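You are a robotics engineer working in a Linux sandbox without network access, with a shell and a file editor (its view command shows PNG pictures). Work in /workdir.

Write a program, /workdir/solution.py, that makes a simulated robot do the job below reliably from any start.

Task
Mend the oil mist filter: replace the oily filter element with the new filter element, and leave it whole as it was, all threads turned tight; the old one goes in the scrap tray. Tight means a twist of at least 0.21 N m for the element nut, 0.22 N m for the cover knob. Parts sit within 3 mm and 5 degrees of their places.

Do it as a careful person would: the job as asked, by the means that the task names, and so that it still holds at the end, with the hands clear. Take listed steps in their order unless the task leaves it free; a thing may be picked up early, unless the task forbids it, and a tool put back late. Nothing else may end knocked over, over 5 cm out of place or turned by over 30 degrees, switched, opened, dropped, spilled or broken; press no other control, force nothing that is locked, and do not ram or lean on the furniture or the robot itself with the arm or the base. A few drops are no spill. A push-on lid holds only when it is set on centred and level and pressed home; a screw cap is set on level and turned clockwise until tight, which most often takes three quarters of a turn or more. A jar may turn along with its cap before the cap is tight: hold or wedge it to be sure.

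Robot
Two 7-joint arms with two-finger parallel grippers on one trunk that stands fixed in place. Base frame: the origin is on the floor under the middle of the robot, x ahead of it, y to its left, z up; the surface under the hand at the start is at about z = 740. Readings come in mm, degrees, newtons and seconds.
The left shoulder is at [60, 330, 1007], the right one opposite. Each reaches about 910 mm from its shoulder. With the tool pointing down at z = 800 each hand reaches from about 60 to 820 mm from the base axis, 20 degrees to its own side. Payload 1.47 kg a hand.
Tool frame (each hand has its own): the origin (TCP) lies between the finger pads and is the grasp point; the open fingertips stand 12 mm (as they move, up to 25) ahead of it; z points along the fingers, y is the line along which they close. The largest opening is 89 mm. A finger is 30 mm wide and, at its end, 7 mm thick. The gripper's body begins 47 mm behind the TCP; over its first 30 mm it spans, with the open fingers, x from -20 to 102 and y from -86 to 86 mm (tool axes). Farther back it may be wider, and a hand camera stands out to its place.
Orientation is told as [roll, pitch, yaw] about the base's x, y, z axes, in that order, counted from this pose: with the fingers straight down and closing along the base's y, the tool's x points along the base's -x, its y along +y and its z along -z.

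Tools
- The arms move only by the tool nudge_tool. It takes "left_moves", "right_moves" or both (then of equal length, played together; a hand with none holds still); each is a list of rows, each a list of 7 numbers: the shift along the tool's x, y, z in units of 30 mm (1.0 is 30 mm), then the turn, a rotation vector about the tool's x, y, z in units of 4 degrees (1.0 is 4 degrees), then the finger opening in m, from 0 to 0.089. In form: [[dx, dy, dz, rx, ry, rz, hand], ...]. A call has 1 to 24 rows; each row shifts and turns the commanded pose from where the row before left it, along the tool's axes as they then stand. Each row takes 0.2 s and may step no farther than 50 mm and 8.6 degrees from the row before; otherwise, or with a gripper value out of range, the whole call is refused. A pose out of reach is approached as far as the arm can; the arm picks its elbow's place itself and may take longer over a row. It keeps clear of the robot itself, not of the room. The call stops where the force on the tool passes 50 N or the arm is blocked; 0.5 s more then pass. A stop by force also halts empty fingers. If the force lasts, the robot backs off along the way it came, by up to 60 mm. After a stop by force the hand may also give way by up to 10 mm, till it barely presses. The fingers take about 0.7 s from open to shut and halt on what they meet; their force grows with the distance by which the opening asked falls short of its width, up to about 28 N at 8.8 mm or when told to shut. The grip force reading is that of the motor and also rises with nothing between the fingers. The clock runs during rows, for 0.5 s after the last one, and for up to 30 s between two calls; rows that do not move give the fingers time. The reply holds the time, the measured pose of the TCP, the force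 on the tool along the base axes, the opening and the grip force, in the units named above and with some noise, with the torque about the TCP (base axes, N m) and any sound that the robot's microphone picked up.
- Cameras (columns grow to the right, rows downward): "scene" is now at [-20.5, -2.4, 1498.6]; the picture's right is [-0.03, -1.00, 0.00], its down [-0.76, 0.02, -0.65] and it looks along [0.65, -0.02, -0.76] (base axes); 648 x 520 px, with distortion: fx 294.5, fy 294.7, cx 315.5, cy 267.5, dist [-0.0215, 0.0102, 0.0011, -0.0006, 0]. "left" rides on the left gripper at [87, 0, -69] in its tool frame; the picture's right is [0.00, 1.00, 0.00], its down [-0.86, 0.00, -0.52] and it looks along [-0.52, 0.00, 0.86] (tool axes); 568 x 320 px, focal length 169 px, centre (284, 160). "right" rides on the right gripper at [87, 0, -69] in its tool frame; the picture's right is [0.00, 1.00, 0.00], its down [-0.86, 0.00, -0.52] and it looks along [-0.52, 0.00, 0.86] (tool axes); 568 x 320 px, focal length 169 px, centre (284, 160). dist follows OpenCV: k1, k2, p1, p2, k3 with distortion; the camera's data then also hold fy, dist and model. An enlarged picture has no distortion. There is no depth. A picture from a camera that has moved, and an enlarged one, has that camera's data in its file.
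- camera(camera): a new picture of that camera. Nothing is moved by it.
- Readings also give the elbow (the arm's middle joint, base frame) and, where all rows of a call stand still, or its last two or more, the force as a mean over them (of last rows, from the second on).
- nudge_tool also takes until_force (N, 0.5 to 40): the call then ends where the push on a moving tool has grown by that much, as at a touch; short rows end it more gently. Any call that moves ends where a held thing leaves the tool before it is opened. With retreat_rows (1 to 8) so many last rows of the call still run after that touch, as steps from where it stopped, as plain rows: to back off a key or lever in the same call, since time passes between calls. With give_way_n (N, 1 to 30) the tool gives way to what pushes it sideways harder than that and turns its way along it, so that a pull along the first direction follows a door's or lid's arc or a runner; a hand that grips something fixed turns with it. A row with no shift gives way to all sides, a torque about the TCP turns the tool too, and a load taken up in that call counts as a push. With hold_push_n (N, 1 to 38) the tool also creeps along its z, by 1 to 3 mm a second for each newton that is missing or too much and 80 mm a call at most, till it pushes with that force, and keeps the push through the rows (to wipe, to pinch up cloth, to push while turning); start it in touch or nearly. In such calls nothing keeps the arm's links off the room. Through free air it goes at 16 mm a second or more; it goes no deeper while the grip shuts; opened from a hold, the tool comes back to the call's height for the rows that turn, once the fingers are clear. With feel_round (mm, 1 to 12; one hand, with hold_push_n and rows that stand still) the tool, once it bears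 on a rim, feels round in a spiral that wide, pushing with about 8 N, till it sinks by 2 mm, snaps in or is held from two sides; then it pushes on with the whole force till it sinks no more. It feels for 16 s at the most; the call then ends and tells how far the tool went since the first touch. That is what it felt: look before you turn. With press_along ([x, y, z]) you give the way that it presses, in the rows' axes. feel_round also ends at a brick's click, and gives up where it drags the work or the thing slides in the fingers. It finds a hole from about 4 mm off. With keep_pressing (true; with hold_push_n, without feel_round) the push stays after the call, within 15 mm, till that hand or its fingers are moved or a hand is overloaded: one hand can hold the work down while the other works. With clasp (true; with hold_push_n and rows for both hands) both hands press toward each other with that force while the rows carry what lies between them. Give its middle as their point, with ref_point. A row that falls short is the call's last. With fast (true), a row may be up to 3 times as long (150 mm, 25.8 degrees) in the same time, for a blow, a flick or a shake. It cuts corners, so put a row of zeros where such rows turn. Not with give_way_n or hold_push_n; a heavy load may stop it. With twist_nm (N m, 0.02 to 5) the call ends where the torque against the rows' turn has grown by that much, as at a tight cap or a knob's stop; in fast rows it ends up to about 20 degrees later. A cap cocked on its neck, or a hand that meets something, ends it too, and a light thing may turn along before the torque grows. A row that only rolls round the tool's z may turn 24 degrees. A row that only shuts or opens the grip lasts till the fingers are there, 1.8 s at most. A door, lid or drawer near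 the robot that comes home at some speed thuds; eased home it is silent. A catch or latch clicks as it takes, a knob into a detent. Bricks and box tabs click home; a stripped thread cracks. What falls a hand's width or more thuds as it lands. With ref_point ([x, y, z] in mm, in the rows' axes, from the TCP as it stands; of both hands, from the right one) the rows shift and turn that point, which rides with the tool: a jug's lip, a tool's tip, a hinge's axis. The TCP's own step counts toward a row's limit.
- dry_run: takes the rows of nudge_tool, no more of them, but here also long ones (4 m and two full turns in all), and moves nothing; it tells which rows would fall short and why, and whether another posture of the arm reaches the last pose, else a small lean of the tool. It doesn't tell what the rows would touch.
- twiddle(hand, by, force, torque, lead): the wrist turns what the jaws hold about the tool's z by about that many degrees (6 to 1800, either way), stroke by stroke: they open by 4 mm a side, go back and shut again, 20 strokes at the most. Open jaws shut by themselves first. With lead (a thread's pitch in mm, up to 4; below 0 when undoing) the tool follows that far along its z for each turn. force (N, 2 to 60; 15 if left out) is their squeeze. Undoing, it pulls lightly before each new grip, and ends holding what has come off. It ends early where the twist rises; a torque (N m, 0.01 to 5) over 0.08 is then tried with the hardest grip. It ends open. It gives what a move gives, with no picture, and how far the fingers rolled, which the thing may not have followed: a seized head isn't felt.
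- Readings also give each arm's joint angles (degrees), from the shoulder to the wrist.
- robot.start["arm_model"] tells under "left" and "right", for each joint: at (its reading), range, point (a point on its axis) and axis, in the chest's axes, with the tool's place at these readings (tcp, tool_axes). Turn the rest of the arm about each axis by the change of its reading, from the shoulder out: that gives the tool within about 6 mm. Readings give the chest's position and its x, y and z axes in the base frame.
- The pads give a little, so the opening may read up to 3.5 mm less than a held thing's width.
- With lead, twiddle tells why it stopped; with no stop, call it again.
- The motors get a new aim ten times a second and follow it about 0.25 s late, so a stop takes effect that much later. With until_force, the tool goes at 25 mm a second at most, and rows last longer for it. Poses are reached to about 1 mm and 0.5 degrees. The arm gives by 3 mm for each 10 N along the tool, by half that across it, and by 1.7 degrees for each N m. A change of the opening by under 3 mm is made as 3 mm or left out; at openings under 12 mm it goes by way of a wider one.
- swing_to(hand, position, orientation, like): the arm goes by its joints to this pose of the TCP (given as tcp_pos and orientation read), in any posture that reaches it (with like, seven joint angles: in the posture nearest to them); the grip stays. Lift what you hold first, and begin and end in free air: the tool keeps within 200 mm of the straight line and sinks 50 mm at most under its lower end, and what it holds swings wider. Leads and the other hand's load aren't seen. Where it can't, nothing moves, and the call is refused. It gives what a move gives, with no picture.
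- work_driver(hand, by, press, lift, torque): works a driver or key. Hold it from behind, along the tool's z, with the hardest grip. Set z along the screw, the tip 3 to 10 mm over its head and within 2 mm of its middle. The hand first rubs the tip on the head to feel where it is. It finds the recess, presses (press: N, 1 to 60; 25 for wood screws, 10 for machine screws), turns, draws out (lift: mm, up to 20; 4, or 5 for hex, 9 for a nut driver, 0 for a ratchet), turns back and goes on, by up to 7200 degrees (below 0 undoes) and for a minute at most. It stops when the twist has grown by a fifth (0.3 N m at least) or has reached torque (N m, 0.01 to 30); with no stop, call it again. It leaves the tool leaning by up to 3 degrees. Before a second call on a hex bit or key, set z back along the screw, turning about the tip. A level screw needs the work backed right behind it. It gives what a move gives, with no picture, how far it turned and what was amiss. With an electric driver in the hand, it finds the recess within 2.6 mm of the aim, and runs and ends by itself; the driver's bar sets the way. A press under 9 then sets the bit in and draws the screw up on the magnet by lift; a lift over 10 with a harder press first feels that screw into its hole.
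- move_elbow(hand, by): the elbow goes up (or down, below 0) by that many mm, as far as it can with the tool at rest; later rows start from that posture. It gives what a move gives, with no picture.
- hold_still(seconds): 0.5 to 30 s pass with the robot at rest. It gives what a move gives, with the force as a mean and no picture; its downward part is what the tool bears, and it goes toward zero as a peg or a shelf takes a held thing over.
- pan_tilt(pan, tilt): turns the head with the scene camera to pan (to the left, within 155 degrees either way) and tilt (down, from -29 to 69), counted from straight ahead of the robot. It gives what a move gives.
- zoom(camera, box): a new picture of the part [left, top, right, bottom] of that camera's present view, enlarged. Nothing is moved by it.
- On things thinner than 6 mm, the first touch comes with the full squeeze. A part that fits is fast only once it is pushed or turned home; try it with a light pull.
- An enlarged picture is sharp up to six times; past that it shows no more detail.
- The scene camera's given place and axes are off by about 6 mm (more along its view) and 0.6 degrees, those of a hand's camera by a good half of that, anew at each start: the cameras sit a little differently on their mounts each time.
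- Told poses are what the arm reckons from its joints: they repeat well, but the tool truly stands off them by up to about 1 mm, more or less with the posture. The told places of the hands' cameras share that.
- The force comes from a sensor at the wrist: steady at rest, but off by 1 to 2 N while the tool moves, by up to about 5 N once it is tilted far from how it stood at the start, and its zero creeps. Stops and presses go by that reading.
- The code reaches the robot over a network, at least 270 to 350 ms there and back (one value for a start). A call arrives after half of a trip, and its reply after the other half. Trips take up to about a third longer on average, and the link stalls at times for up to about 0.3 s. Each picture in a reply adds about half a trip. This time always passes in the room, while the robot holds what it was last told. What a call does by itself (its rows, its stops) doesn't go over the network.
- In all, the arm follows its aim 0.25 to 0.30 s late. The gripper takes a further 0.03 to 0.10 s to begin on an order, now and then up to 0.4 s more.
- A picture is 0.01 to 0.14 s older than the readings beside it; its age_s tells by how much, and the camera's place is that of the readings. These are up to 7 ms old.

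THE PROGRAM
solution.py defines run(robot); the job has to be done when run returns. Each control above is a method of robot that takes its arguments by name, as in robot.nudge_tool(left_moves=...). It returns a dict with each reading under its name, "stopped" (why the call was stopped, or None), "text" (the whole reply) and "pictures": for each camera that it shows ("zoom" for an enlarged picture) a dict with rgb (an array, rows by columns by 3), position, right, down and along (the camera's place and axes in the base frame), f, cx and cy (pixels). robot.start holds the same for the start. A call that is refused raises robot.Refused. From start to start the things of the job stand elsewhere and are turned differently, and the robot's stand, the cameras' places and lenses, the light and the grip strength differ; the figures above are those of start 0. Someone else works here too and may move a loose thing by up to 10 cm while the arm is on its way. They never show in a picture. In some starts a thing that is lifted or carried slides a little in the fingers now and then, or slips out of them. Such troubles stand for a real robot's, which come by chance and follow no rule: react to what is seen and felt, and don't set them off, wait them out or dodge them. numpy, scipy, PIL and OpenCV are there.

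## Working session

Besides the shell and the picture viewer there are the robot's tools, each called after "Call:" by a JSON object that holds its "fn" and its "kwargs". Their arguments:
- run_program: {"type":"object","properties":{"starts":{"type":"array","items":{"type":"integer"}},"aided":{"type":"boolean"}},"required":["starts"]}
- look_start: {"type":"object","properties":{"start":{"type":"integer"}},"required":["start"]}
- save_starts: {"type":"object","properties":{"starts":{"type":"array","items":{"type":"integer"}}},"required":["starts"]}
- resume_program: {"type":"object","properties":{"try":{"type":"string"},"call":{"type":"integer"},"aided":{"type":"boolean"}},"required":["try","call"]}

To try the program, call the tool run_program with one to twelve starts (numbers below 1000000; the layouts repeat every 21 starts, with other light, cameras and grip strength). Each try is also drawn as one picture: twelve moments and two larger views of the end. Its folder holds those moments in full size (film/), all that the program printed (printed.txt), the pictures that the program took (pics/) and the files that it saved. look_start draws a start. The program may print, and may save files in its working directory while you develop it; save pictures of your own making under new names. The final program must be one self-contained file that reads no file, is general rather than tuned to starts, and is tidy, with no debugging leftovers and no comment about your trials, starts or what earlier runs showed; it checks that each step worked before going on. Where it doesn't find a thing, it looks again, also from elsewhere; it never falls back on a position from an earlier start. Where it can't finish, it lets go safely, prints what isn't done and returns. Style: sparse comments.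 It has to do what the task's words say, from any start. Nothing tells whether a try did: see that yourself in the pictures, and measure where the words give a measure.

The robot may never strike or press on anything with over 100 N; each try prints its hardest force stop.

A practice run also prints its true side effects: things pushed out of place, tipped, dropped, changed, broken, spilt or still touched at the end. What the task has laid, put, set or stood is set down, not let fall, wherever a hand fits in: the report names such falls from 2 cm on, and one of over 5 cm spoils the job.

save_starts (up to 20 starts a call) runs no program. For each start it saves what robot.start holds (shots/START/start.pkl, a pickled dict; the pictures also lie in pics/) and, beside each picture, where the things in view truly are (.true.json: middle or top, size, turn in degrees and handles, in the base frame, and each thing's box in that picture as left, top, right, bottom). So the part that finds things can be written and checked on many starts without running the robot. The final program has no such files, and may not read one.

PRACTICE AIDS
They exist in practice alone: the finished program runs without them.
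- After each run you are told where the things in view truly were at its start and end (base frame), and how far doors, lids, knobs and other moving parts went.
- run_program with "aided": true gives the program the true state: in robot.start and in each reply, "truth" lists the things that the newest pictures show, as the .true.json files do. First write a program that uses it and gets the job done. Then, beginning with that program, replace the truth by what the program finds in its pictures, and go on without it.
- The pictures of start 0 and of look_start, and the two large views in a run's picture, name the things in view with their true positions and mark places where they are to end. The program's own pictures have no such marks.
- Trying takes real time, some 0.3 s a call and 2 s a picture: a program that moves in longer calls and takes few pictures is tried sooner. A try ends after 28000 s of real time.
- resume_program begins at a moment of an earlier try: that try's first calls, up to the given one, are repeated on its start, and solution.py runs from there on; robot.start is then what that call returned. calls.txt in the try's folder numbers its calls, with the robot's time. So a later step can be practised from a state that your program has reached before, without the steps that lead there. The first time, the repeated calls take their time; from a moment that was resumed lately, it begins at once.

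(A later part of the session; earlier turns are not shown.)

Call:
{"fn": "resume_program", "kwargs": {"try": "003_start0", "call": 13, "aided": true}}

```text
start 0: the program ran to its end; ended at 244 s after 36 calls; force stops 0; side effects: mf knob is still touched; picture: runs/004_start0/film.png
truly, at the start (base frame, mm): new filter element middle [687.0, -18.0, 780.0], turned 30.0 degrees; pressure disc middle [590.0, 180.0, 866.0], turned -90.0 degrees; filter cover middle [590.0, 180.0, 850.0], turned -90.0 degrees; element nut middle [590.0, 180.0, 878.0], turned -90.0 degrees; cover knob middle [590.0, 180.0, 908.0], turned -90.0 degrees; oily filter element middle [590.0, 180.0, 832.0], turned -90.0 degrees; scrap top [535.0, -90.0, 754.0], turned -90.0 degrees; scrap tray middle [535.0, -90.0, 767.0], turned -90.0 degrees
truly, at the end (base frame, mm): new filter element middle [687.0, -18.0, 780.0], turned 30.0 degrees; pressure disc middle [590.0, 180.0, 866.0], turned -90.0 degrees; filter cover middle [590.0, 180.0, 850.0], turned -90.0 degrees; element nut middle [590.0, 180.0, 878.0], turned -90.0 degrees; cover knob middle [590.0, 180.0, 949.0], turned 68.0 degrees; oily filter element middle [590.0, 180.0, 832.0], turned -90.0 degrees; scrap top [535.0, -90.0, 754.0], turned -90.0 degrees; mist filter housing middle [590.0, 180.0, 828.0], turned -90.0 degrees; mist filter kit board middle [620.0, 180.0, 749.0], turned -90.0 degrees; mist filter leaflet middle [890.0, 180.0, 873.0], turned -90.0 degrees; scrap tray middle [535.0, -90.0, 767.0], turned -90.0 degrees; wipe carton middle [942.0, 200.0, 1242.0], turned -93.0 degrees; wool carton middle [934.0, 80.0, 1235.0], turned -93.0 degrees
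7 970.2] o [-0.3, 0.5, -34.2] f [-0.1 -0.3 -0.3] tq [0.06, 0.0, 0.02] op 35.1 28.1 q [26.2, 10.6, -12.5, 103.6, 2.6, 66.6, 158.7] stop None []
x-30 t 226.5 p [590.5 180.8 970. ] o [-0.2, 0.5, -34.2] f [-0.2  0.   0. ] tq [0.0, -0.04, 0.0] op 35.1 27.8 q [26.1, 16.2, -12.0, 96.1, 3.7, 68.6, 159.0] stop None []
zero t 227.5 p [590.1 180.8 969.7] o [-0.3, 0.5, -34.2] f [-0.2  0.  -0.2] tq [0.02, -0.03, 0.01] op 35.1 27.8 q [26.1, 16.1, -12.0, 96.3, 3.7, 68.5, 159.0] stop None []
x30 t 228.7 p [565.3 197.  970.4] o [-0.3, 0.5, -34.2] f [ 0.1  0.1 -0.3] tq [0.01, 0.01, 0.01] op 35.1 27.4 q [26.2, 10.6, -12.4, 103.5, 2.6, 66.7, 158.7] stop None []
zero t 229.8 p [565.2 196.9 970.6] o [-0.3, 0.5, -34.2] f [ 0.2 -0.3 -0.5] tq [0.06, 0.02, 0.01] op 35.1 27.7 q [26.2, 10.6, -12.4, 103.5, 2.6, 66.7, 158.7] stop None []
x-30 t 230.9 p [589.8 180.5 969.8] o [-0.3, 0.5, -34.2] f [-0.1  0.  -0.6] tq [0.02, 0.0, 0.02] op 35.1 27.8 q [26.1, 16.1, -12.0, 96.3, 3.6, 68.5, 159.1] stop None []
zero t 232.0 p [589.6 180.4 970.1] o [-0.3, 0.5, -34.2] f [-0.1  0.  -0.4] tq [0.01, 0.0, 0.02] op 35.1 27.8 q [26.1, 16.1, -11.9, 96.3, 3.6, 68.5, 159.1] stop None []
up t 233.8 p [590.6 180.2 998.4] o [-0.3, 0.5, -34.2] f [ 0.1 -0.1 -0.3] tq [0.04, 0.02, 0.01] op 35.1 28.0 q [26.1, 15.5, -12.0, 92.4, 3.4, 73.0, 159.2] stop None []
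zero t 235.6 p [590.4 180.1 999.5] o [-0.3, 0.5, -34.2] f [ 0.4 -0.1 -0.3] tq [0.04, 0.05, 0.01] op 35.1 28.1 q [26.1, 15.5, -12.0, 92.3, 3.4, 73.1, 159.2] stop None []
dn t 236.8 p [590.1 180.2 970. ] o [-0.3, 0.5, -34.2] f [ 0.1 -0.2 -0.6] tq [0.05, 0.01, 0.0] op 35.1 27.9 q [26.1, 16.2, -11.9, 96.2, 3.6, 68.5, 159.1] stop None []
zero t 237.8 p [590.3 180.2 970. ] o [-0.3, 0.5, -34.2] f [ 0.   0.  -0.2] tq [0.02, 0.0, 0.01] op 35.1 27.3 q [26.1, 16.2, -11.9, 96.2, 3.6, 68.5, 159.1] stop None []
up t 239.0 p [ 590.9  180.2 1000.4] o [-0.3, 0.4, -34.2] f [ 0.1 -0.4 -0.4] tq [0.08, 0.01, 0.02] op 35.1 27.7 q [26.0, 15.5, -12.0, 92.1, 3.4, 73.2, 159.2] stop None []
zero t 240.1 p [590.6 180.3 999.7] o [-0.3, 0.5, -34.2] f [ 0.2 -0.2 -0.4] tq [0.06, 0.04, 0.01] op 35.1 28.2 q [26.0, 15.5, -12.0, 92.2, 3.4, 73.2, 159.2] stop None []
dn t 241.9 p [591.2 180.2 971.1] o [-0.3, 0.4, -34.2] f [ 0.1 -0.1 -0.2] tq [0.03, 0.0, 0.01] op 35.1 27.6 q [26.0, 16.3, -11.9, 95.8, 3.7, 68.7, 159.0] stop None []
zero t 243.7 p [590.8 180.4 969.5] o [-0.3, 0.5, -34.2] f [ 0.1 -0.2 -0.4] tq [0.04, 0.01, 0.01] op 35.1 27.5 q [26.0, 16.3, -11.9, 96.1, 3.7, 68.5, 159.0] stop None []
```

```bash
cd /workdir; ls runs; cat runs/004*/printed.txt | cut -c1-190
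```

```text
002_start0
003_start0
004_start0
tw t 145.7 p [588.9 180.7 931.4] o [-0.4, 0.4, -34.6] f [ 0.1 -0.1 -0.1] tq [0.02, 0.01, 0.0] op 53.7 0.0 q [26.9, 17.6, -12.7, 100.7, 4.6, 62.6, 158.0] stop None []
   | ['fingers rolled: -720.0', 'strokes: 5']
   T cover knob [590.0, 180.0, 913.0] 68.0 0 {}
tw t 207.1 p [590.2 180.1 940.1] o [-0.3, 0.4, -34.2] f [ 0.  -0.4 -0.6] tq [0.06, -0.01, 0.0] op 35.1 27.6 q [26.2, 17.4, -11.9, 99.5, 4.0, 64.0, 158.8] stop it has come off its thread and 
   | ['fingers rolled: -720.0', 'strokes: 5', 'stopped: it has come off its thread and is still held']
   T cover knob [590.0, 180.0, 920.0] 68.0 1 {}
go t 208.6 p [589.6 180.4 969.8] o [-0.3, 0.5, -34.2] f [ 0.   0.2 -0.8] tq [-0.02, 0.0, 0.0] op 35.1 27.7 q [26.2, 16.1, -12.0, 96.4, 3.6, 68.5, 159.1] stop None []
   T cover knob [590.0, 180.0, 950.0] 68.0 1 {}
zero t 210.7 p [590.1 180.3 970.3] o [-0.3, 0.5, -34.2] f [ 0.1  0.1 -0.6] tq [-0.01, 0.01, 0.01] op 35.1 27.7 q [26.2, 16.2, -12.0, 96.2, 3.7, 68.5, 159.1] stop None []
zero t 211.7 p [590.1 180.3 970.2] o [-0.3, 0.5, -34.2] f [ 0.1 -0.3 -0.5] tq [0.06, 0.01, 0.01] op 35.1 27.7 q [26.2, 16.2, -12.0, 96.2, 3.7, 68.6, 159.1] stop None []
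zero t 212.8 p [590.1 180.3 970.3] o [-0.3, 0.5, -34.2] f [ 0.1  0.1 -0.5] tq [0.0, 0.03, 0.01] op 35.1 27.8 q [26.2, 16.2, -12.0, 96.2, 3.7, 68.5, 159.1] stop None []
x.3 t 213.8 p [590.1 180.3 970.3] o [-0.3, 0.5, -34.2] f [ 0.1 -0.1 -0.4] tq [0.02, 0.02, 0.02] op 35.1 27.6 q [26.2, 16.2, -12.0, 96.2, 3.7, 68.6, 159.1] stop None []
x.3 t 214.8 p [590.1 180.3 970.3] o [-0.3, 0.5, -34.2] f [ 0.1  0.  -0.5] tq [0.02, 0.01, 0.0] op 35.1 27.7 q [26.2, 16.2, -12.0, 96.2, 3.7, 68.5, 159.1] stop None []
x.3 t 215.9 p [589.2 180.4 970.2] o [-0.3, 0.4, -34.2] f [ 0.   0.2 -0.6] tq [-0.01, 0.0, 0.01] op 35.1 27.8 q [26.2, 16.0, -12.0, 96.5, 3.6, 68.4, 159.1] stop None []
x.3 t 217.0 p [589.7 180.4 970. ] o [-0.3, 0.5, -34.2] f [ 0.  -0.1 -0.4] tq [0.02, 0.0, 0.0] op 35.1 27.7 q [26.2, 16.1, -12.0, 96.3, 3.7, 68.5, 159.1] stop None []
x.3 t 218.0 p [588.9 181.5 969.9] o [-0.3, 0.4, -34.2] f [-0.1 -0.1 -0.4] tq [0.03, -0.01, 0.01] op 35.1 27.6 q [26.2, 15.8, -12.0, 96.7, 3.6, 68.3, 159.0] stop None []
x-.3 t 219.0 p [589.2 180.7 969.7] o [-0.3, 0.5, -34.2] f [ 0.   0.  -0.2] tq [0.02, 0.0, 0.01] op 35.1 28.0 q [26.2, 16.0, -12.0, 96.4, 3.6, 68.5, 159.0] stop None []
x-.3 t 220.2 p [589.2 181.  969.8] o [-0.3, 0.5, -34.2] f [-0.2 -0.4 -0.2] tq [0.08, -0.02, 0.0] op 35.1 27.6 q [26.2, 16.0, -12.0, 96.5, 3.6, 68.4, 159.0] stop None []
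x-.3 t 221.3 p [589.2 181.1 969.8] o [-0.3, 0.5, -34.2] f [-0.1 -0.2 -0.2] tq [0.05, -0.01, 0.01] op 35.1 27.4 q [26.2, 16.0, -12.0, 96.5, 3.6, 68.4, 159.0] stop None []
x-.3 t 222.3 p [590.3 180.  969.7] o [-0.3, 0.5, -34.2] f [-0.1 -0.1 -0.4] tq [0.03, -0.01, 0.01] op 35.1 28.0 q [26.2, 16.3, -12.0, 96.2, 3.7, 68.5, 159.1] stop None []
x-.3 t 223.4 p [590.3 180.1 969.8] o [-0.3, 0.5, -34.2] f [ 0.  -0.1 -0.4] tq [0.02, -0.01, 0.02] op 35.1 27.6 q [26.2, 16.2, -12.0, 96.2, 3.7, 68.5, 159.1] stop None []
x30 t 224.4 p [565.3 196.7 970.2] o [-0.3, 0.4, -34.3] f [-0.1 -0.1 -0.6] tq [0.03, -0.01, 0.01] op 35.1 27.8 q [26.2, 10.5, -12.5, 103.6, 2.6, 66.6, 158.6] stop None []
zero t 225.4 p [565.3 196.7 970.2] o [-0.3, 0.5, -34.2] f [-0.1 -0.3 -0.3] tq [0.06, 0.0, 0.02] op 35.1 28.1 q [26.2, 10.6, -12.5, 103.6, 2.6, 66.6, 158.7] stop None []
x-30 t 226.5 p [590.5 180.8 970. ] o [-0.2, 0.5, -34.2] f [-0.2  0.   0. ] tq [0.0, -0.04, 0.0] op 35.1 27.8 q [26.1, 16.2, -12.0, 96.1, 3.7, 68.6, 159.0] stop None []
zero t 227.5 p [590.1 180.8 969.7] o [-0.3, 0.5, -34.2] f [-0.2  0.  -0.2] tq [0.02, -0.03, 0.01] op 35.1 27.8 q [26.1, 16.1, -12.0, 96.3, 3.7, 68.5, 159.0] stop None []
x30 t 228.7 p [565.3 197.  970.4] o [-0.3, 0.5, -34.2] f [ 0.1  0.1 -0.3] tq [0.01, 0.01, 0.01] op 35.1 27.4 q [26.2, 10.6, -12.4, 103.5, 2.6, 66.7, 158.7] stop None []
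zero t 229.8 p [565.2 196.9 970.6] o [-0.3, 0.5, -34.2] f [ 0.2 -0.3 -0.5] tq [0.06, 0.02, 0.01] op 35.1 27.7 q [26.2, 10.6, -12.4, 103.5, 2.6, 66.7, 158.7] stop None []
x-30 t 230.9 p [589.8 180.5 969.8] o [-0.3, 0.5, -34.2] f [-0.1  0.  -0.6] tq [0.02, 0.0, 0.02] op 35.1 27.8 q [26.1, 16.1, -12.0, 96.3, 3.6, 68.5, 159.1] stop None []
zero t 232.0 p [589.6 180.4 970.1] o [-0.3, 0.5, -34.2] f [-0.1  0.  -0.4] tq [0.01, 0.0, 0.02] op 35.1 27.8 q [26.1, 16.1, -11.9, 96.3, 3.6, 68.5, 159.1] stop None []
up t 233.8 p [590.6 180.2 998.4] o [-0.3, 0.5, -34.2] f [ 0.1 -0.1 -0.3] tq [0.04, 0.02, 0.01] op 35.1 28.0 q [26.1, 15.5, -12.0, 92.4, 3.4, 73.0, 159.2] stop None []
zero t 235.6 p [590.4 180.1 999.5] o [-0.3, 0.5, -34.2] f [ 0.4 -0.1 -0.3] tq [0.04, 0.05, 0.01] op 35.1 28.1 q [26.1, 15.5, -12.0, 92.3, 3.4, 73.1, 159.2] stop None []
dn t 236.8 p [590.1 180.2 970. ] o [-0.3, 0.5, -34.2] f [ 0.1 -0.2 -0.6] tq [0.05, 0.01, 0.0] op 35.1 27.9 q [26.1, 16.2, -11.9, 96.2, 3.6, 68.5, 159.1] stop None []
zero t 237.8 p [590.3 180.2 970. ] o [-0.3, 0.5, -34.2] f [ 0.   0.  -0.2] tq [0.02, 0.0, 0.01] op 35.1 27.3 q [26.1, 16.2, -11.9, 96.2, 3.6, 68.5, 159.1] stop None []
up t 239.0 p [ 590.9  180.2 1000.4] o [-0.3, 0.4, -34.2] f [ 0.1 -0.4 -0.4] tq [0.08, 0.01, 0.02] op 35.1 27.7 q [26.0, 15.5, -12.0, 92.1, 3.4, 73.2, 159.2] stop None []
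zero t 240.1 p [590.6 180.3 999.7] o [-0.3, 0.5, -34.2] f [ 0.2 -0.2 -0.4] tq [0.06, 0.04, 0.01] op 35.1 28.2 q [26.0, 15.5, -12.0, 92.2, 3.4, 73.2, 159.2] stop None []
dn t 241.9 p [591.2 180.2 971.1] o [-0.3, 0.4, -34.2] f [ 0.1 -0.1 -0.2] tq [0.03, 0.0, 0.01] op 35.1 27.6 q [26.0, 16.3, -11.9, 95.8, 3.7, 68.7, 159.0] stop None []
zero t 243.7 p [590.8 180.4 969.5] o [-0.3, 0.5, -34.2] f [ 0.1 -0.2 -0.4] tq [0.04, 0.01, 0.01] op 35.1 27.5 q [26.0, 16.3, -11.9, 96.1, 3.7, 68.5, 159.0] stop None []
```

```bash
cd /workdir; python3 - <<'E'
import pickle,numpy as np
from scipy.spatial.transform import Rotation as Rot
np.set_printoptions(precision=3,suppress=True,linewidth=200)
R0=np.diag([-1.,1,-1])
for i in range(20):
    s=pickle.load(open(f'shots/{i}/start.pkl','rb'))
    c=s['pictures']['left'];R=Rot.from_euler('xyz',s['left_orientation'],degrees=True).as_matrix()@R0
    sc=s['pictures']['scene']
    print(i,(R.T@(c['position']-s['left_tcp_pos'])).round(1),R.T@c['along'],c['f'],c['cx'],c['cy'],c['rgb'].shape,c.get('dist'),'|',sc['position'],sc['f'],sc['rgb'].shape, s['left_joint angles'][:3])
E
```

```text
0 [ 87.   -0.5 -69. ] [-0.517  0.     0.856] 168.7 284.0 160.0 (320, 568, 3) None | [ -20.5   -2.4 1498.6] 294.5 (520, 648, 3) [68.7, -35.1, -25.9]
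1 [ 86.4   0.3 -68.7] [-0.517 -0.001  0.856] 168.7 284.0 160.0 (320, 568, 3) None | [ -20.7    7.1 1498.8] 305.1 (520, 648, 3) [78.6, -43.0, -30.2]
2 [ 86.5   0.  -69. ] [-0.517  0.001  0.856] 168.7 284.0 160.0 (320, 568, 3) None | [ -18.3    2.2 1502. ] 256.1 (520, 648, 3) [-33.7, -15.1, -9.5]
3 [ 86.2   0.5 -68.7] [-0.516  0.001  0.857] 168.7 284.0 160.0 (320, 568, 3) None | [ -20.1    5.7 1499.7] 309.0 (520, 648, 3) [54.1, -28.7, -18.0]
4 [ 86.2   0.2 -69. ] [-0.517  0.     0.856] 168.7 284.0 160.0 (320, 568, 3) None | [ -17.6   -6.6 1503.5] 296.2 (520, 648, 3) [51.6, -26.9, -16.2]
5 [ 86.1  -0.1 -69.2] [-0.516 -0.001  0.856] 168.7 284.0 160.0 (320, 568, 3) None | [ -31.2   19.9 1488.6] 331.8 (520, 648, 3) [78.7, -43.8, -28.2]
6 [ 87.2  -0.4 -68.9] [-0.518  0.001  0.855] 168.7 284.0 160.0 (320, 568, 3) None | [ -21.1   10.4 1498.8] 311.9 (520, 648, 3) [70.7, -30.5, -27.4]
7 [ 86.9  -0.3 -68.9] [-0.517 -0.001  0.856] 168.7 284.0 160.0 (320, 568, 3) None | [ -21.4    4.1 1497.6] 323.1 (520, 648, 3) [62.7, -21.0, -22.6]
8 [ 86.7  -0.6 -68.9] [-0.517  0.     0.856] 168.7 284.0 160.0 (320, 568, 3) None | [ -16.8    5.5 1504.9] 332.3 (520, 648, 3) [45.3, -25.5, -22.1]
9 [ 86.7   0.3 -69. ] [-0.517  0.001  0.856] 168.7 284.0 160.0 (320, 568, 3) None | [ -20.9   -9.8 1498.9] 322.0 (520, 648, 3) [87.2, -33.5, -48.3]
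10 [ 86.6   0.7 -68.8] [-0.518 -0.     0.856] 168.7 284.0 160.0 (320, 568, 3) None | [ -16.6   -0.6 1504.8] 296.8 (520, 648, 3) [50.4, -24.5, -14.8]
11 [ 86.9  -0.4 -68.9] [-0.517 -0.     0.856] 168.7 284.0 160.0 (320, 568, 3) None | [ -17.7    5.8 1503.2] 315.9 (520, 648, 3) [69.3, -28.7, -27.6]
12 [ 87.   -0.6 -68.6] [-0.518 -0.     0.855] 168.7 284.0 160.0 (320, 568, 3) None | [ -19.9   -9.3 1500.3] 299.6 (520, 648, 3) [67.4, -21.1, -25.9]
13 [ 87.2  -0.  -68.9] [-0.518 -0.001  0.855] 168.7 284.0 160.0 (320, 568, 3) None | [ -10.3   12.2 1519.5] 302.8 (520, 648, 3) [40.0, -28.3, -19.2]
14 [ 87.2   0.5 -68.6] [-0.517 -0.001  0.856] 168.7 284.0 160.0 (320, 568, 3) None | [ -18.6   -3.9 1501.6] 321.7 (520, 648, 3) [53.8, -26.3, -17.4]
15 [ 86.6  -0.1 -68.9] [-0.517 -0.001  0.856] 168.7 284.0 160.0 (320, 568, 3) None | [ -18.2    1.2 1502.3] 259.0 (520, 648, 3) [53.3, -25.3, -17.0]
16 [ 86.1  -0.3 -68.8] [-0.517  0.     0.856] 168.7 284.0 160.0 (320, 568, 3) None | [ -16.5    0.5 1504.9] 276.3 (520, 648, 3) [76.5, -41.3, -39.4]
17 [ 86.7   0.5 -68.7] [-0.517 -0.001  0.856] 168.7 284.0 160.0 (320, 568, 3) None | [ -16.9    8.6 1505.1] 274.4 (520, 648, 3) [54.0, -25.7, -17.4]
18 [ 86.2  -0.1 -68.9] [-0.517 -0.     0.856] 168.7 284.0 160.0 (320, 568, 3) None | [ -15.5   12.6 1508.4] 329.4 (520, 648, 3) [79.5, -46.9, -47.3]
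19 [ 87.2   0.6 -69. ] [-0.516 -0.001  0.856] 168.7 284.0 160.0 (320, 568, 3) None | [ -17.8    0.5 1502.9] 341.5 (520, 648, 3) [54.7, -26.3, -18.1]
```

```bash
cd /workdir; cat > dev/base.py <<'E'
import numpy as np, cv2, pickle
from scipy.spatial.transform import Rotation as Rot
np.set_printoptions(precision=2,suppress=True,linewidth=200)
R0=np.diag([-1.,1,-1])
def ori(az,tilt=0,spin=180):
    return Rot.from_euler('zyz',[spin,-tilt,az],degrees=True).as_matrix()@R0
def tips(w): return 12+np.sqrt(55**2-(35.465-(89-w)/2)**2)-42.04
LOG=[]
class Arm:
    def __init__(s,robot,hand='left'):
        s.r=robot;s.h=hand;s.take(robot.start);s.grip=0.089;s.sync()
    def sync(s): s.cp=s.p.copy();s.cR=s.R.copy()
    def take(s,r,show=False):
        s.last=r;h=s.h
        s.p=np.array(r[h+'_tcp_pos']);s.R=Rot.from_euler('xyz',r[h+'_orientation'],degrees=True).as_matrix()@R0
        s.f=np.array(r.get(h+'_mean force',r[h+'_wrist_force']));s.open=r[h+'_opening'];s.q=r[h+'_joint angles'];s.tq=r[h+'_torque']
        if show:
            ex=[l for l in r['text'].split('\n') if not l.startswith(('left','right','chest','head','clock'))]
            print(show,'t',r['clock'],'p',s.p,'o',r[h+'_orientation'],'f',s.f,'tq',s.tq,'op',s.open,r[h+'_grasp_force'],'q7',s.q[6],*ex)
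        return r
    def call(s,rows,show,**k):
        r=s.take(s.r.nudge_tool(**{s.h+'_moves':[[float(v) for v in r] for r in rows]},**k),show)
        if r['stopped'] or 'hold_push_n' in k: s.sync()
        else:
            for w in rows:
                s.cp=s.cp+s.cR@np.array(w[:3])*30;s.cR=s.cR@Rot.from_rotvec(np.array(w[3:6])*4,degrees=True).as_matrix()
        return r
    def rows(s,p,R,step=45,turn=8):
        rv=Rot.from_matrix(s.cR.T@R).as_rotvec()
        n=int(max(1,np.ceil(np.linalg.norm(p-s.cp)/step),np.ceil(np.degrees(np.linalg.norm(rv))/turn)))
        out=[];Rc=s.cR
        for i in range(n):
            out.append([*(Rc.T@(p-s.cp)/n/30),*(np.degrees(rv)/n/4),s.grip]);Rc=Rc@Rot.from_rotvec(rv/n).as_matrix()
        return out
    def go(s,p,R=None,step=45,turn=8,show='go',still=0,**k):
        R=s.cR if R is None else R
        rows=s.rows(np.array(p,float),R,step,turn)+[[0,0,0,0,0,0,s.grip]]*still
        for i in range(0,len(rows),24):
            r=s.call(rows[i:i+24],show,**k)
            if r['stopped']:break
        return r
    def swing(s,p,R,like=None):
        o=Rot.from_matrix(R@R0).as_euler('xyz',degrees=True)
        k={} if like is None else {'like':like}
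        r=s.take(s.r.swing_to(hand=s.h,position=[float(v) for v in p],orientation=[float(v) for v in o],**k),'swing');s.cp=np.array(p,float);s.cR=R
        return r
    def fingers(s,mm,still=0,show='grip'):
        s.grip=mm/1000
        return s.call([[0,0,0,0,0,0,s.grip]]*(1+still),show)
    def rollrows(s,deg,rate=24):
        n=int(np.ceil(abs(deg)/rate));return [[0,0,0,0,0,deg/n/4,s.grip]]*n
    def roll(s,deg,rate=24,show='roll',**k):
        return s.call(s.rollrows(deg,rate),show,**k)
    def pic(s,tag,at=None,size=None,cam=None):
        cam=cam or s.h
        if at is None: r=s.r.camera(camera=cam);p=r['pictures'][cam]
        else:
            if cam==s.h:
                c=s.p+s.R@[87,0,-69];A=s.R@np.array([[0,1,0],[-.856,0,-.517],[-.517,0,.856]]).T;f,cx,cy,W,Hh=168.7,284,160,568,320
            else:
                q=s.r.start['pictures'].get('scene') or SC[0];c=q['position'];A=np.array([q['right'],q['down'],q['along']]).T;f,cx,cy=q['f'],q['cx'],q['cy'];W,Hh=648,520
            v=A.T@(np.array(at)-c);u=cx+f*v[0]/v[2];w=cy+f*v[1]/v[2];hh=max(f*size/2/v[2],Hh/12);hw=hh*W/Hh
            hh=min(hh,Hh/2);hw=min(hw,W/2)
            u=np.clip(u,hw,W-hw);w=np.clip(w,hh,Hh-hh)
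            r=s.r.zoom(camera=cam,box=[int(u-hw),int(w-hh),int(u+hw),int(w+hh)]);p=r['pictures']['zoom']
        LOG.append(dict(tag=tag,pic=p,p=s.p.copy(),R=s.R.copy(),open=s.open,truth=r.get('truth')))
        if r.get('truth'):
            for o in r['truth']: TR[o['name']]=o
        return p
TR={}
def tr(*names):
    for o in TR.values():
        if any(n in o['name'] for n in names): print('   T',o['name'],o.get('centre'),o.get('yaw'),o.get('tilt'))
def azim(p): return np.degrees(np.arctan2(p[1]-330,p[0]-60))
E
cat > dev/e3.py <<'E'
def undo(a,H,w,ztip,name,pitch=1.25):
    z=ztip+tips(w);az=azim(H)
    a.grip=(w+16)/1000
    a.go([*H,z+30],ori(az));a.go([*H,z],still=2)
    a.pic(name+'_open',[*H,ztip+8],70)
    a.roll(-150-a.q[6] if 0 else 0.01)
    q=a.q[6];a.roll(20);sg=np.sign(a.q[6]-q);print('sign',sg)
    a.roll((150*sg-a.q[6])*sg)
    for k in range(14):
        a.fingers(0,2)
        if k==0:
            for j in range(3): a.roll(-4,show='  brk')
            a.roll(-288)
        else: a.roll(-300)
        z+=pitch*300/360
        a.go([*H,z+3],still=3,show='pull')
        if a.f[2]>-4:
            print('free after',k+1);break
        a.go([*H,z],show=False)
        a.fingers(w+10,show=False);a.roll(300,show=False)
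    a.go([*H,z+45]);a.roll(150)
    return z+45-ztip
def park(a,P,h,w,name,R=None):
    a.go([*P,a.cp[2]],R);a.go([*P,750+h+8]);a.go([*P,750+h-25],until_force=4,step=4);a.go(a.cp,still=3)
    a.fingers(min(89,w+16));a.go(a.cp+[0,0,45]);a.pic(name+'_parked',[*P,a.cp[2]-70],110);tr(name)
def run(robot):
  try:
    for o in robot.start['truth']:TR[o['name']]=o
    a=Arm(robot);b=Arm(robot,'right');H=np.array(TR['filter cover']['centre'][:2]);az=azim(H)
    b.go([250,-450,1100]);a.swing([330,480,1100],ori(20),[-20,-20,0,100,0,100,0])
    a.pic('survey',cam='scene');a.pic('survey_z',[H[0]+30,H[1]-60,790],420,cam='scene')
    a.go([H[0]-90,H[1],1040],ori(az,25));a.pic('over')
    a.pic('cal0',[*H,900],110)
    a.go([*H,965],ori(az));a.pic('cal1',[*H,915],70)
    a.roll(120);a.pic('cal2',[*H,915],70)
    a.roll(-240);a.pic('cal3',[*H,915],70)
    a.roll(120)
    undo(a,H,36,901,'knob');a.pic('knob_held',a.p+[0,0,-15],70);tr('knob')
    park(a,H+[-80,150],tips(36)+3,36,'knob')
    a.grip=0.089
    a.go([*a.cp[:2],960]);a.go([*H,960],ori(az,45));a.pic('cover_above',[*H,890],110);a.go([*H,880],step=20,still=2);a.fingers(0,2);a.pic('cover_grip',[*H,890],110)
    a.go([*H,1000],step=15);a.pic('cover_held',a.p+[0,0,10],110);a.pic('cover_side',[*H,920],200,cam='scene');tr('cover')
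    P=H+[90,300]
    park(a,P,78,60,'cover',ori(azim(P),45))
    a.go([*a.cp[:2],980]);a.go([*H,980],ori(az));a.pic('nut_above',[*H,885],80)
    undo(a,H,28,873,'nut');a.pic('nut_held',a.p+[0,0,-15],70);tr('nut')
    park(a,H+[-80,230],tips(28)+3,28,'nut')
    a.grip=0.062
    a.go([*a.cp[:2],950]);a.go([*H,950],ori(az));a.pic('disc_above',[*H,885],80);a.go([*H,863.5+tips(44)],step=15,still=2);a.fingers(0,2);a.pic('disc_grip',[*H,870],80)
    a.go([*H,950],step=10);a.pic('disc_held',a.p+[0,0,-15],80);tr('disc')
    park(a,H+[-80,310],tips(44)+1.5,44,'disc')
    a.grip=0.07
    a.go([*a.cp[:2],960]);a.go([*H,960],ori(az,40));a.pic('old_above',[*H,870],90);a.go([*H,848],step=20,still=2);a.fingers(0,2);a.pic('old_grip',[*H,862],90)
    a.go([*H,970],step=15);a.pic('old_held',a.p+[0,0,10],90);tr('oily')
    T=np.array(TR['scrap']['top'][:2])
    park(a,T,50,46,'oily',ori(azim(T),40))
    a.go([*a.cp[:2],960]);a.go([*H,960],ori(az,40));a.pic('bare',[*H,850],140);a.pic('bare_side',[*H,850],160,cam='scene');a.pic('end',cam='scene')
  finally: pickle.dump(LOG,open('log.pkl','wb'))
E
cat dev/base.py dev/e3.py > solution.py
```

```text
(no output)
```

Call:
{"fn": "run_program", "kwargs": {"starts": [0,10,13], "aided": true}}

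```text
start 0: the program ran to its end; ended at 193 s after 124 calls; force stops 1, the hardest at 53 N; side effects: mf housing was pushed out of place; picture: runs/005_start0/film.png
truly, at the start (base frame, mm): new filter element middle [687.0, -18.0, 780.0], turned 30.0 degrees; pressure disc middle [590.0, 180.0, 866.0], turned -90.0 degrees; filter cover middle [590.0, 180.0, 850.0], turned -90.0 degrees; element nut middle [590.0, 180.0, 878.0], turned -90.0 degrees; cover knob middle [590.0, 180.0, 908.0], turned -90.0 degrees; oily filter element middle [590.0, 180.0, 832.0], turned -90.0 degrees; scrap top [535.0, -90.0, 754.0], turned -90.0 degrees; scrap tray middle [535.0, -90.0, 767.0], turned -90.0 degrees
truly, at the end (base frame, mm): new filter element middle [687.0, -18.0, 780.0], turned 30.0 degrees; pressure disc middle [505.0, 323.0, 866.0], turned 123.0 degrees; filter cover middle [504.0, 323.0, 850.0], turned 135.0 degrees; element nut middle [505.0, 323.0, 878.0], turned 123.0 degrees; cover knob middle [505.0, 323.0, 911.0], turned -43.0 degrees; oily filter element middle [505.0, 323.0, 832.0], turned 123.0 degrees; scrap top [529.0, -101.0, 754.0], turned -90.0 degrees; mist filter kit board middle [620.0, 180.0, 749.0], turned -90.0 degrees; mist filter housing middle [505.0, 323.0, 828.0], turned 123.0 degrees; mist filter leaflet middle [890.0, 180.0, 873.0], turned -90.0 degrees; scrap tray middle [529.0, -101.0, 767.0], turned -90.0 degrees
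.1 q7 -44.5 stops so far: 1, the hardest at 53 N
go t 161.1 p [509.1 489.8 818.1] o [0.0, 0.1, 164.3] f [0.1 0.1 0.1] tq [-0.01, 0.02, 0.02] op 59.9 0.0 q7 -41.7 stops so far: 1, the hardest at 53 N
   T pressure disc [505.0, 323.0, 866.0] 123.0 0
go t 163.2 p [508.9 489.6 959.4] o [0.0, 0.1, 164.4] f [-0.1 -0.3 -0.4] tq [0.05, -0.01, 0.01] op 69.9 0.1 q7 -35.9 stops so far: 1, the hardest at 53 N
go t 165.7 p [588.8 179.9 960.4] o [0.0, 40.0, 164.3] f [0.8 0.1 0.5] tq [0.03, 0.1, -0.02] op 69.9 0.1 q7 0.6 stops so far: 1, the hardest at 53 N
go t 168.6 p [588.6 180.  848.6] o [0.0, 40.1, 164.1] f [ 0.44 -0.01 -0.24] tq [0.0, 0.01, 0.0] op 69.9 0.1 q7 -0.6 stops so far: 1, the hardest at 53 N
grip t 170.4 p [588.6 180.  848.5] o [0.0, 40.1, 164.2] f [ 0.34  0.   -0.13] tq [0.02, 0.04, 0.01] op 0.0 22.2 q7 -0.6 stops so far: 1, the hardest at 53 N
go t 173.5 p [588.2 180.2 970.4] o [0.0, 40.1, 164.2] f [ 0.6  0.  -0.2] tq [0.01, 0.05, -0.01] op 0.0 22.2 q7 -0.3 stops so far: 1, the hardest at 53 N
   T oily filter element [505.0, 323.0, 832.0] 123.0 0
go t 177.2 p [533.2 -89.5 969.7] o [-0.3, 40.1, 138.2] f [ 0.5 -0.2  0. ] tq [0.04, 0.06, 0.0] op 0.0 22.2 q7 6.2 stops so far: 1, the hardest at 53 N
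go t 178.8 p [533.7 -89.3 808. ] o [-0.3, 40.1, 138.2] f [ 0.7 -0.4  0.4] tq [0.06, 0.1, 0.0] op 0.0 22.1 q7 12.4 stops so far: 1, the hardest at 53 N
go t 181.6 p [533.4 -89.2 782.1] o [-0.3, 40.1, 138.2] f [0.4 0.1 0.5] tq [0.04, 0.06, -0.01] op 0.0 22.1 q7 12.1 stops so far: 1, the hardest at 53 N stopped in row 9 (left hand): the force on the tool changed by as much as was asked; the commanded pose now lies on the row's line, as far along as the tool got
go t 183.2 p [533.4 -89.3 782.1] o [-0.3, 40.1, 138.2] f [0.48 0.05 0.22] tq [0.0, 0.05, -0.04] op 0.0 22.5 q7 12.1 stops so far: 1, the hardest at 53 N
grip t 184.8 p [533.1 -89.3 781.7] o [-0.3, 40.1, 138.3] f [0.32 0.   0.09] tq [0.0, 0.05, -0.03] op 62.1 0.1 q7 12.1 stops so far: 1, the hardest at 53 N
go t 186.7 p [533.2 -89.8 826.3] o [-0.3, 40.1, 138.3] f [ 0.3 -0.1 -0.2] tq [0.02, 0.02, 0.0] op 62.1 0.0 q7 12.1 stops so far: 1, the hardest at 53 N
   T oily filter element [505.0, 323.0, 832.0] 123.0 0
go t 188.7 p [533.1 -89.6 959.8] o [-0.3, 40.1, 138.3] f [ 0.4 -0.1 -0.1] tq [0.01, 0.03, -0.02] op 62.1 0.0 q7 7.7 stops so far: 1, the hardest at 53 N
go t 191.1 p [589.6 180.4 958.3] o [0.2, 39.8, 164.1] f [ 0.4  0.  -0.4] tq [0.01, 0.01, 0.0] op 62.1 0.0 q7 -2.0 stops so far: 1, the hardest at 53 N

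start 10: the program ran to its end; ended at 184 s after 112 calls; force stops 1, the hardest at 64 N; side effects: mf housing was pushed out of place; picture: runs/005_start10/film.png
truly, at the start (base frame, mm): new filter element middle [691.0, -56.0, 780.0], turned -114.0 degrees; pressure disc middle [690.0, 80.0, 866.0], turned -90.0 degrees; filter cover middle [690.0, 80.0, 850.0], turned -90.0 degrees; element nut middle [690.0, 80.0, 878.0], turned -90.0 degrees; cover knob middle [690.0, 80.0, 908.0], turned -90.0 degrees; oily filter element middle [690.0, 80.0, 832.0], turned -90.0 degrees; scrap top [635.0, -190.0, 754.0], turned -90.0 degrees
truly, at the end (base frame, mm): new filter element middle [691.0, -56.0, 780.0], turned -114.0 degrees; pressure disc middle [647.0, 216.0, 866.0], turned -23.0 degrees; filter cover middle [647.0, 216.0, 850.0], turned -22.0 degrees; element nut middle [647.0, 216.0, 878.0], turned -23.0 degrees; cover knob middle [647.0, 216.0, 909.0], turned 49.0 degrees; oily filter element middle [647.0, 216.0, 832.0], turned -23.0 degrees; scrap top [630.0, -199.0, 754.0], turned -90.0 degrees; mist filter kit board middle [720.0, 80.0, 749.0], turned -90.0 degrees; mist filter housing middle [647.0, 216.0, 828.0], turned -23.0 degrees; mist filter leaflet middle [990.0, 80.0, 873.0], turned -90.0 degrees; scrap tray middle [630.0, -199.0, 767.0], turned -90.0 degrees
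.9 819.6] o [0.1, 0.0, 158.3] f [ 0.   0.2 -0.5] tq [-0.04, 0.01, 0.01] op 60.0 0.1 q7 -31.5 stops so far: 2, the hardest at 64 N
   T pressure disc [647.0, 216.0, 866.0] -23.0 0
go t 151.3 p [608.6 389.7 959.1] o [0.2, 0.0, 158.3] f [-0.1  0.2 -1.2] tq [-0.02, -0.01, 0.0] op 69.6 0.1 q7 -29.8 stops so far: 2, the hardest at 64 N
go t 154.7 p [689.5  81.7 958. ] o [-0.3, 40.0, 158.2] f [ 0.1  0.  -0.9] tq [-0.03, -0.07, -0.02] op 69.6 0.1 q7 -0.8 stops so far: 2, the hardest at 64 N
go t 158.5 p [689.9  81.8 847. ] o [-0.4, 40.1, 158.2] f [ 0.07  0.26 -0.73] tq [-0.06, -0.07, -0.04] op 69.6 0.0 q7 -1.0 stops so far: 2, the hardest at 64 N
grip t 160.4 p [689.7  81.5 846.8] o [-0.4, 40.0, 158.2] f [-0.02  0.27 -0.74] tq [-0.05, -0.08, -0.03] op 0.0 22.6 q7 -1.0 stops so far: 2, the hardest at 64 N
go t 163.7 p [689.4  80.9 969. ] o [-0.4, 40.0, 158.2] f [-0.1  0.2 -0.7] tq [-0.04, -0.07, -0.03] op 0.0 22.6 q7 -0.4 stops so far: 2, the hardest at 64 N
   T oily filter element [647.0, 216.0, 832.0] -23.0 0
go t 166.5 p [ 634.7 -188.2  967.6] o [-0.1, 39.8, 137.9] f [ 0.3  0.5 -0.5] tq [-0.09, -0.03, -0.05] op 0.0 23.0 q7 3.3 stops so far: 2, the hardest at 64 N
go t 168.3 p [ 634.3 -187.9  805.4] o [-0.4, 40.0, 137.6] f [-0.2  0.3 -1.1] tq [-0.1, -0.09, -0.03] op 0.0 22.8 q7 5.1 stops so far: 2, the hardest at 64 N
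go t 171.0 p [ 635.  -188.1  782.2] o [-0.4, 40.0, 137.6] f [-0.2  0.6  0.1] tq [-0.1, -0.07, -0.04] op 0.0 23.0 q7 5.3 stops so far: 2, the hardest at 64 N stopped in row 9 (left hand): the force on the tool changed by as much as was asked; the commanded pose now lies on the row's line, as far along as the tool got
go t 172.6 p [ 634.9 -188.2  782.2] o [-0.4, 40.0, 137.6] f [-0.05  0.59 -0.26] tq [-0.1, -0.06, -0.04] op 0.0 23.1 q7 5.3 stops so far: 2, the hardest at 64 N
grip t 174.1 p [ 634.6 -188.1  781.9] o [-0.4, 40.0, 137.6] f [-0.21  0.32 -0.65] tq [-0.07, -0.08, -0.02] op 61.9 0.1 q7 5.3 stops so far: 2, the hardest at 64 N
go t 176.0 p [ 634.5 -187.8  824.9] o [-0.4, 40.0, 137.6] f [-0.1  0.1 -0.7] tq [-0.04, -0.07, -0.01] op 61.9 0.1 q7 5.0 stops so far: 2, the hardest at 64 N
   T oily filter element [647.0, 216.0, 832.0] -23.0 0
go t 178.7 p [ 634.3 -187.9  958.2] o [-0.4, 40.0, 137.6] f [ 0.1  0.2 -0.8] tq [-0.07, -0.05, -0.03] op 61.9 0.0 q7 3.7 stops so far: 2, the hardest at 64 N
go t 181.8 p [689.5  78.6 959.4] o [0.2, 39.9, 158.4] f [ 0.   0.6 -0.6] tq [-0.07, -0.07, -0.05] op 61.9 0.0 q7 0.2 stops so far: 2, the hardest at 64 N

start 13: the program ran to its end; ended at 190 s after 118 calls; force stops 1, the hardest at 50 N; side effects: mf housing was pushed out of place; picture: runs/005_start13/film.png
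truly, at the start (base frame, mm): new filter element middle [845.0, 8.0, 780.0], turned 107.0 degrees; pressure disc middle [690.0, 180.0, 866.0], turned -90.0 degrees; filter cover middle [690.0, 180.0, 850.0], turned -90.0 degrees; element nut middle [690.0, 180.0, 878.0], turned -90.0 degrees; cover knob middle [690.0, 180.0, 908.0], turned -90.0 degrees; oily filter element middle [690.0, 180.0, 832.0], turned -90.0 degrees; scrap top [635.0, -90.0, 754.0], turned -90.0 degrees; scrap tray middle [635.0, -90.0, 767.0], turned -90.0 degrees
truly, at the end (base frame, mm): new filter element middle [845.0, 8.0, 780.0], turned 107.0 degrees; pressure disc middle [638.0, 319.0, 866.0], turned -104.0 degrees; filter cover middle [638.0, 318.0, 850.0], turned -103.0 degrees; element nut middle [638.0, 319.0, 878.0], turned -104.0 degrees; cover knob middle [638.0, 319.0, 910.0], turned -10.0 degrees; oily filter element middle [638.0, 319.0, 832.0], turned -104.0 degrees; scrap top [630.0, -100.0, 754.0], turned -90.0 degrees; mist filter kit board middle [720.0, 180.0, 749.0], turned -90.0 degrees; mist filter housing middle [638.0, 319.0, 828.0], turned -104.0 degrees; mist filter leaflet middle [990.0, 180.0, 873.0], turned -90.0 degrees; scrap tray middle [630.0, -100.0, 767.0], turned -90.0 degrees
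 -36.5 stops so far: 2, the hardest at 50 N
go t 156.1 p [610.5 489.9 819.5] o [0.1, 0.1, 166.7] f [ 0.   0.  -0.3] tq [0.0, 0.01, 0.0] op 59.6 0.0 q7 -35.4 stops so far: 2, the hardest at 50 N
   T pressure disc [638.0, 319.0, 866.0] -104.0 0
go t 158.5 p [610.2 489.8 960.6] o [0.1, 0.1, 166.7] f [0.5 0.1 0.4] tq [-0.03, 0.08, 0.0] op 69.6 0.0 q7 -33.2 stops so far: 2, the hardest at 50 N
go t 160.9 p [689.6 180.4 960.9] o [0.0, 39.8, 166.8] f [1.  0.2 0.7] tq [0.03, 0.15, -0.02] op 69.6 0.1 q7 -3.9 stops so far: 2, the hardest at 50 N
go t 163.9 p [689.  180.  847.9] o [-0.2, 40.2, 166.4] f [0.47 0.14 0.12] tq [-0.01, 0.05, -0.04] op 69.6 0.1 q7 -6.5 stops so far: 2, the hardest at 50 N
grip t 165.7 p [689.  180.  848.1] o [-0.2, 40.2, 166.4] f [0.33 0.35 0.19] tq [-0.01, 0.03, -0.03] op 0.0 22.7 q7 -6.5 stops so far: 2, the hardest at 50 N
go t 168.9 p [688.6 180.2 970. ] o [-0.1, 40.2, 166.4] f [ 0.8  0.3 -0.1] tq [0.0, 0.07, -0.05] op 0.0 23.0 q7 -3.7 stops so far: 2, the hardest at 50 N
   T oily filter element [638.0, 319.0, 832.0] -104.0 0
go t 172.4 p [633.8 -88.4 969.9] o [-0.2, 39.9, 143.5] f [ 0.3  0.3 -0.4] tq [0.0, 0.0, -0.04] op 0.0 22.8 q7 -1.0 stops so far: 2, the hardest at 50 N
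go t 174.8 p [633.2 -89.7 808.4] o [-0.2, 39.9, 143.5] f [0.6 0.5 0. ] tq [0.0, 0.05, -0.07] op 0.0 22.5 q7 -0.9 stops so far: 2, the hardest at 50 N
go t 177.6 p [633.5 -89.8 782.1] o [-0.2, 39.8, 143.5] f [ 0.3 -0.2  0.4] tq [0.07, 0.01, 0.0] op 0.0 22.4 q7 -0.9 stops so far: 2, the hardest at 50 N stopped in row 9 (left hand): the force on the tool changed by as much as was asked; the commanded pose now lies on the row's line, as far along as the tool got
go t 179.3 p [633.6 -89.9 782.1] o [-0.2, 39.9, 143.5] f [0.15 0.02 0.38] tq [0.04, 0.03, -0.03] op 0.0 22.2 q7 -0.9 stops so far: 2, the hardest at 50 N
grip t 181.0 p [633.5 -89.8 781.8] o [-0.2, 39.9, 143.5] f [0.4  0.07 0.32] tq [0.04, 0.08, -0.04] op 62.0 0.1 q7 -0.9 stops so far: 2, the hardest at 50 N
go t 182.8 p [633.1 -89.4 825.7] o [-0.2, 39.9, 143.5] f [0.6 0.3 0. ] tq [0.01, 0.06, -0.05] op 62.0 0.1 q7 -0.9 stops so far: 2, the hardest at 50 N
   T oily filter element [638.0, 319.0, 832.0] -104.0 0
go t 184.9 p [632.6 -88.7 959.3] o [-0.2, 39.9, 143.5] f [ 0.6 -0.3 -0.1] tq [0.07, 0.05, -0.02] op 62.0 0.1 q7 -0.5 stops so far: 2, the hardest at 50 N
go t 187.9 p [688.8 179.7 959.1] o [0.3, 40.3, 166.8] f [0.4 0.2 0.3] tq [0.02, 0.06, -0.03] op 62.0 0.2 q7 -4.8 stops so far: 2, the hardest at 50 N
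```

```bash
cd /workdir; ls runs; ls -la --time-style=full-iso runs/*/film.png
```

```text
002_start0
003_start0
004_start0
005_start0
005_start10
005_start13
-rw-r--r-- 1 agent agent  748748 1970-01-01 00:00:00.000000000 +0000 runs/002_start0/film.png
-rw-r--r-- 1 agent agent  993739 1970-01-01 00:00:00.000000000 +0000 runs/003_start0/film.png
-rw-r--r-- 1 agent agent 1168045 1970-01-01 00:00:00.000000000 +0000 runs/004_start0/film.png
-rw-r--r-- 1 agent agent 1269543 1970-01-01 00:00:00.000000000 +0000 runs/005_start0/film.png
-rw-r--r-- 1 agent agent 1268428 1970-01-01 00:00:00.000000000 +0000 runs/005_start10/film.png
-rw-r--r-- 1 agent agent 1214214 1970-01-01 00:00:00.000000000 +0000 runs/005_start13/film.png
```

```bash
cd /workdir; sed -n 11,48p runs/005_start0/printed.txt | cut -c1-150; ls runs/005_start0
```

```text
roll t 25.8 p [589.8 179.4 925.3] o [-0.2, 0.1, 143.8] f [-0.1  0.1  0. ] tq [-0.01, -0.03, 0.0] op 52.1 0.0 q7 -20.4
sign -1.0
roll t 28.0 p [589.6 179.7 925.2] o [-0.3, -0.1, 14.6] f [ 0.2  0.4 -0.2] tq [-0.05, 0.02, 0.0] op 52.1 0.0 q7 -146.8
grip t 29.7 p [589.7 179.7 925.2] o [-0.3, -0.1, 14.6] f [-0.03 -0.1  -0.01] tq [0.0, 0.02, 0.0] op 35.6 27.8 q7 -146.8
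  brk t 30.8 p [589.7 179.7 925.2] o [-0.3, -0.1, 18.5] f [ 0.3 -0.2  0.1] tq [-0.01, 0.01, -0.07] op 35.6 27.9 q7 -143.0
  brk t 31.8 p [589.7 179.6 925.2] o [-0.2, -0.1, 22.5] f [-0.3 -0.3  0.2] tq [0.04, -0.03, -0.08] op 35.6 28.0 q7 -139.1
  brk t 32.8 p [589.7 179.6 925.2] o [-0.2, -0.1, 26.5] f [ 0.   0.1 -0.3] tq [0.02, -0.04, -0.05] op 35.6 27.8 q7 -135.1
roll t 36.2 p [589.7 180.3 926. ] o [-0.1, -0.1, -45.2] f [-0.8  0.2  2.7] tq [-0.01, -0.01, -0.03] op 35.6 28.3 q7 144.5
pull t 37.9 p [589.7 180.3 926. ] o [-0.2, -0.1, -45.2] f [ 2.92 -0.9  -4.17] tq [-0.1, -0.04, 0.01] op 35.6 27.9 q7 144.4
grip t 45.2 p [589.8 179.9 926. ] o [0.0, -0.1, 14.6] f [ 0.04  0.2  -0.05] tq [0.02, 0.02, 0.01] op 35.6 28.0 q7 -146.9
roll t 48.7 p [589.7 180.  926.9] o [-0.2, -0.1, -45.4] f [-0.6  0.3  2.5] tq [-0.03, 0.01, 0.04] op 35.6 27.5 q7 144.0
pull t 50.4 p [589.8 180.  926.9] o [-0.3, -0.1, -45.6] f [ 2.99 -0.69 -4.46] tq [-0.13, 0.0, 0.03] op 35.6 27.8 q7 143.8
grip t 57.8 p [590.  180.  927.5] o [0.1, 0.0, 14.6] f [-0.11  0.24  0.2 ] tq [0.01, 0.01, 0.01] op 35.9 28.8 q7 -146.2
roll t 61.2 p [590.  180.  928.4] o [0.1, 0.0, -45.2] f [ 0.1 -0.1  2.7] tq [0.04, 0.05, -0.03] op 35.9 28.2 q7 144.6
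pull t 62.8 p [590.  180.  928.4] o [0.1, 0.0, -45.2] f [ 2.97 -0.79 -3.96] tq [-0.04, -0.07, 0.02] op 35.9 28.1 q7 144.6
free after 3
go t 64.0 p [587.1 181.7 964.2] o [-0.1, 0.9, -45.3] f [ -0.9   0.1 -28. ] tq [0.19, -0.07, 0.0] op 35.9 27.5 q7 145.4
roll t 66.3 p [587.1 181.6 964.9] o [-0.3, -1.1, 164.7] f [ -0.3   0.3 -29.3] tq [-0.07, -0.03, 0.02] op 35.9 27.5 q7 -0.8
   T cover knob [587.0, 181.0, 939.0] -58.0 1
go t 68.5 p [506.4 332.6 965.8] o [-0.1, -1.1, 164.7] f [ -0.8   0.7 -28.9] tq [0.04, -0.07, 0.01] op 35.9 27.8 q7 -14.5
go t 70.1 p [514.8 327.  928.5] o [0.0, 1.1, 164.3] f [ -0.2  -2.1 -23.1] tq [-0.11, -0.06, 0.06] op 35.1 27.6 q7 -15.4 stops so far: 1, the hardest a
go t 71.4 p [514.3 327.1 928.6] o [0.0, 1.6, 164.3] f [  0.3  -2.6 -21.1] tq [-0.13, -0.25, 0.02] op 35.1 27.6 q7 -15.4 stops so far: 1, the hardest a
go t 73.0 p [515.  327.  928.6] o [0.0, 1.5, 164.3] f [ -0.07  -2.82 -20.52] tq [-0.08, -0.15, 0.02] op 35.1 27.8 q7 -15.5 stops so far: 1, the hardes
grip t 74.7 p [514.9 326.6 929.2] o [0.0, 1.6, 164.4] f [ 0.08 -0.24 -4.34] tq [-0.01, 0.01, 0.01] op 51.6 0.0 q7 -15.4 stops so far: 1, the hardest a
go t 75.7 p [516.2 328.3 973.3] o [0.0, 1.5, 164.3] f [-0.3 -0.1 -0.1] tq [0.0, -0.03, 0.0] op 51.6 0.0 q7 -15.1 stops so far: 1, the hardest at 53 N
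   T cover knob [507.0, 330.0, 911.0] -49.0 0
go t 77.8 p [516.6 328.4 959.9] o [0.0, 1.5, 164.4] f [ 0.  -0.1  0. ] tq [0.01, -0.01, 0.01] op 88.3 0.0 q7 -15.2 stops so far: 1, the hardest at 53 
go t 80.2 p [593.1 181.6 959.8] o [-0.2, 44.9, 164.2] f [0.6 0.3 0. ] tq [-0.04, 0.05, -0.04] op 88.3 0.0 q7 -0.7 stops so far: 1, the hardest at 53 N
go t 82.7 p [592.9 181.4 879.8] o [-0.1, 44.8, 164.3] f [ 0.65  0.12 -0.06] tq [-0.01, 0.05, -0.01] op 88.3 0.2 q7 0.9 stops so far: 1, the hardest at
grip t 84.8 p [592.9 181.5 879.9] o [-0.1, 44.8, 164.3] f [ 0.55  0.06 -0.16] tq [-0.02, 0.06, -0.02] op 0.0 21.9 q7 0.9 stops so far: 1, the hardest 
go t 87.7 p [593.3 181.4 999.7] o [-0.1, 44.8, 164.3] f [0.6 0.1 0.1] tq [0.0, 0.07, -0.01] op 0.0 21.2 q7 0.1 stops so far: 1, the hardest at 53 N
   T filter cover [506.0, 329.0, 850.0] 121.0 0
   T cover knob [507.0, 330.0, 911.0] -49.0 0
go t 91.8 p [ 683.   479.6 1000.1] o [0.1, 44.9, -166.0] f [-0.1  0.7 -0.3] tq [-0.06, -0.05, -0.06] op 0.0 21.5 q7 -8.4 stops so far: 1, the hardest 
go t 94.2 p [682.3 481.8 836.4] o [0.1, 44.9, -166.0] f [ 0.7  0.1 -0.3] tq [0.01, 0.05, 0.02] op 0.0 21.8 q7 -16.8 stops so far: 1, the hardest at 53
go t 96.8 p [681.5 481.7 802.7] o [0.1, 44.9, -166.0] f [ 0.7  0.2 -0.5] tq [0.0, 0.02, 0.02] op 0.0 21.4 q7 -16.2 stops so far: 1, the hardest at 53 
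go t 98.5 p [681.6 481.5 803.1] o [0.1, 44.9, -166.0] f [ 0.49  0.06 -0.14] tq [-0.01, 0.02, 0.0] op 0.0 21.6 q7 -16.2 stops so far: 1, the hardest at
grip t 100.1 p [681.6 481.5 803.1] o [0.1, 44.9, -166.0] f [ 0.47  0.04 -0.14] tq [0.0, 0.03, 0.01] op 76.4 0.1 q7 -16.2 stops so far: 1, the hardest 
calls.txt
film
film.png
log.pkl
pics
printed.txt
solution.py
```

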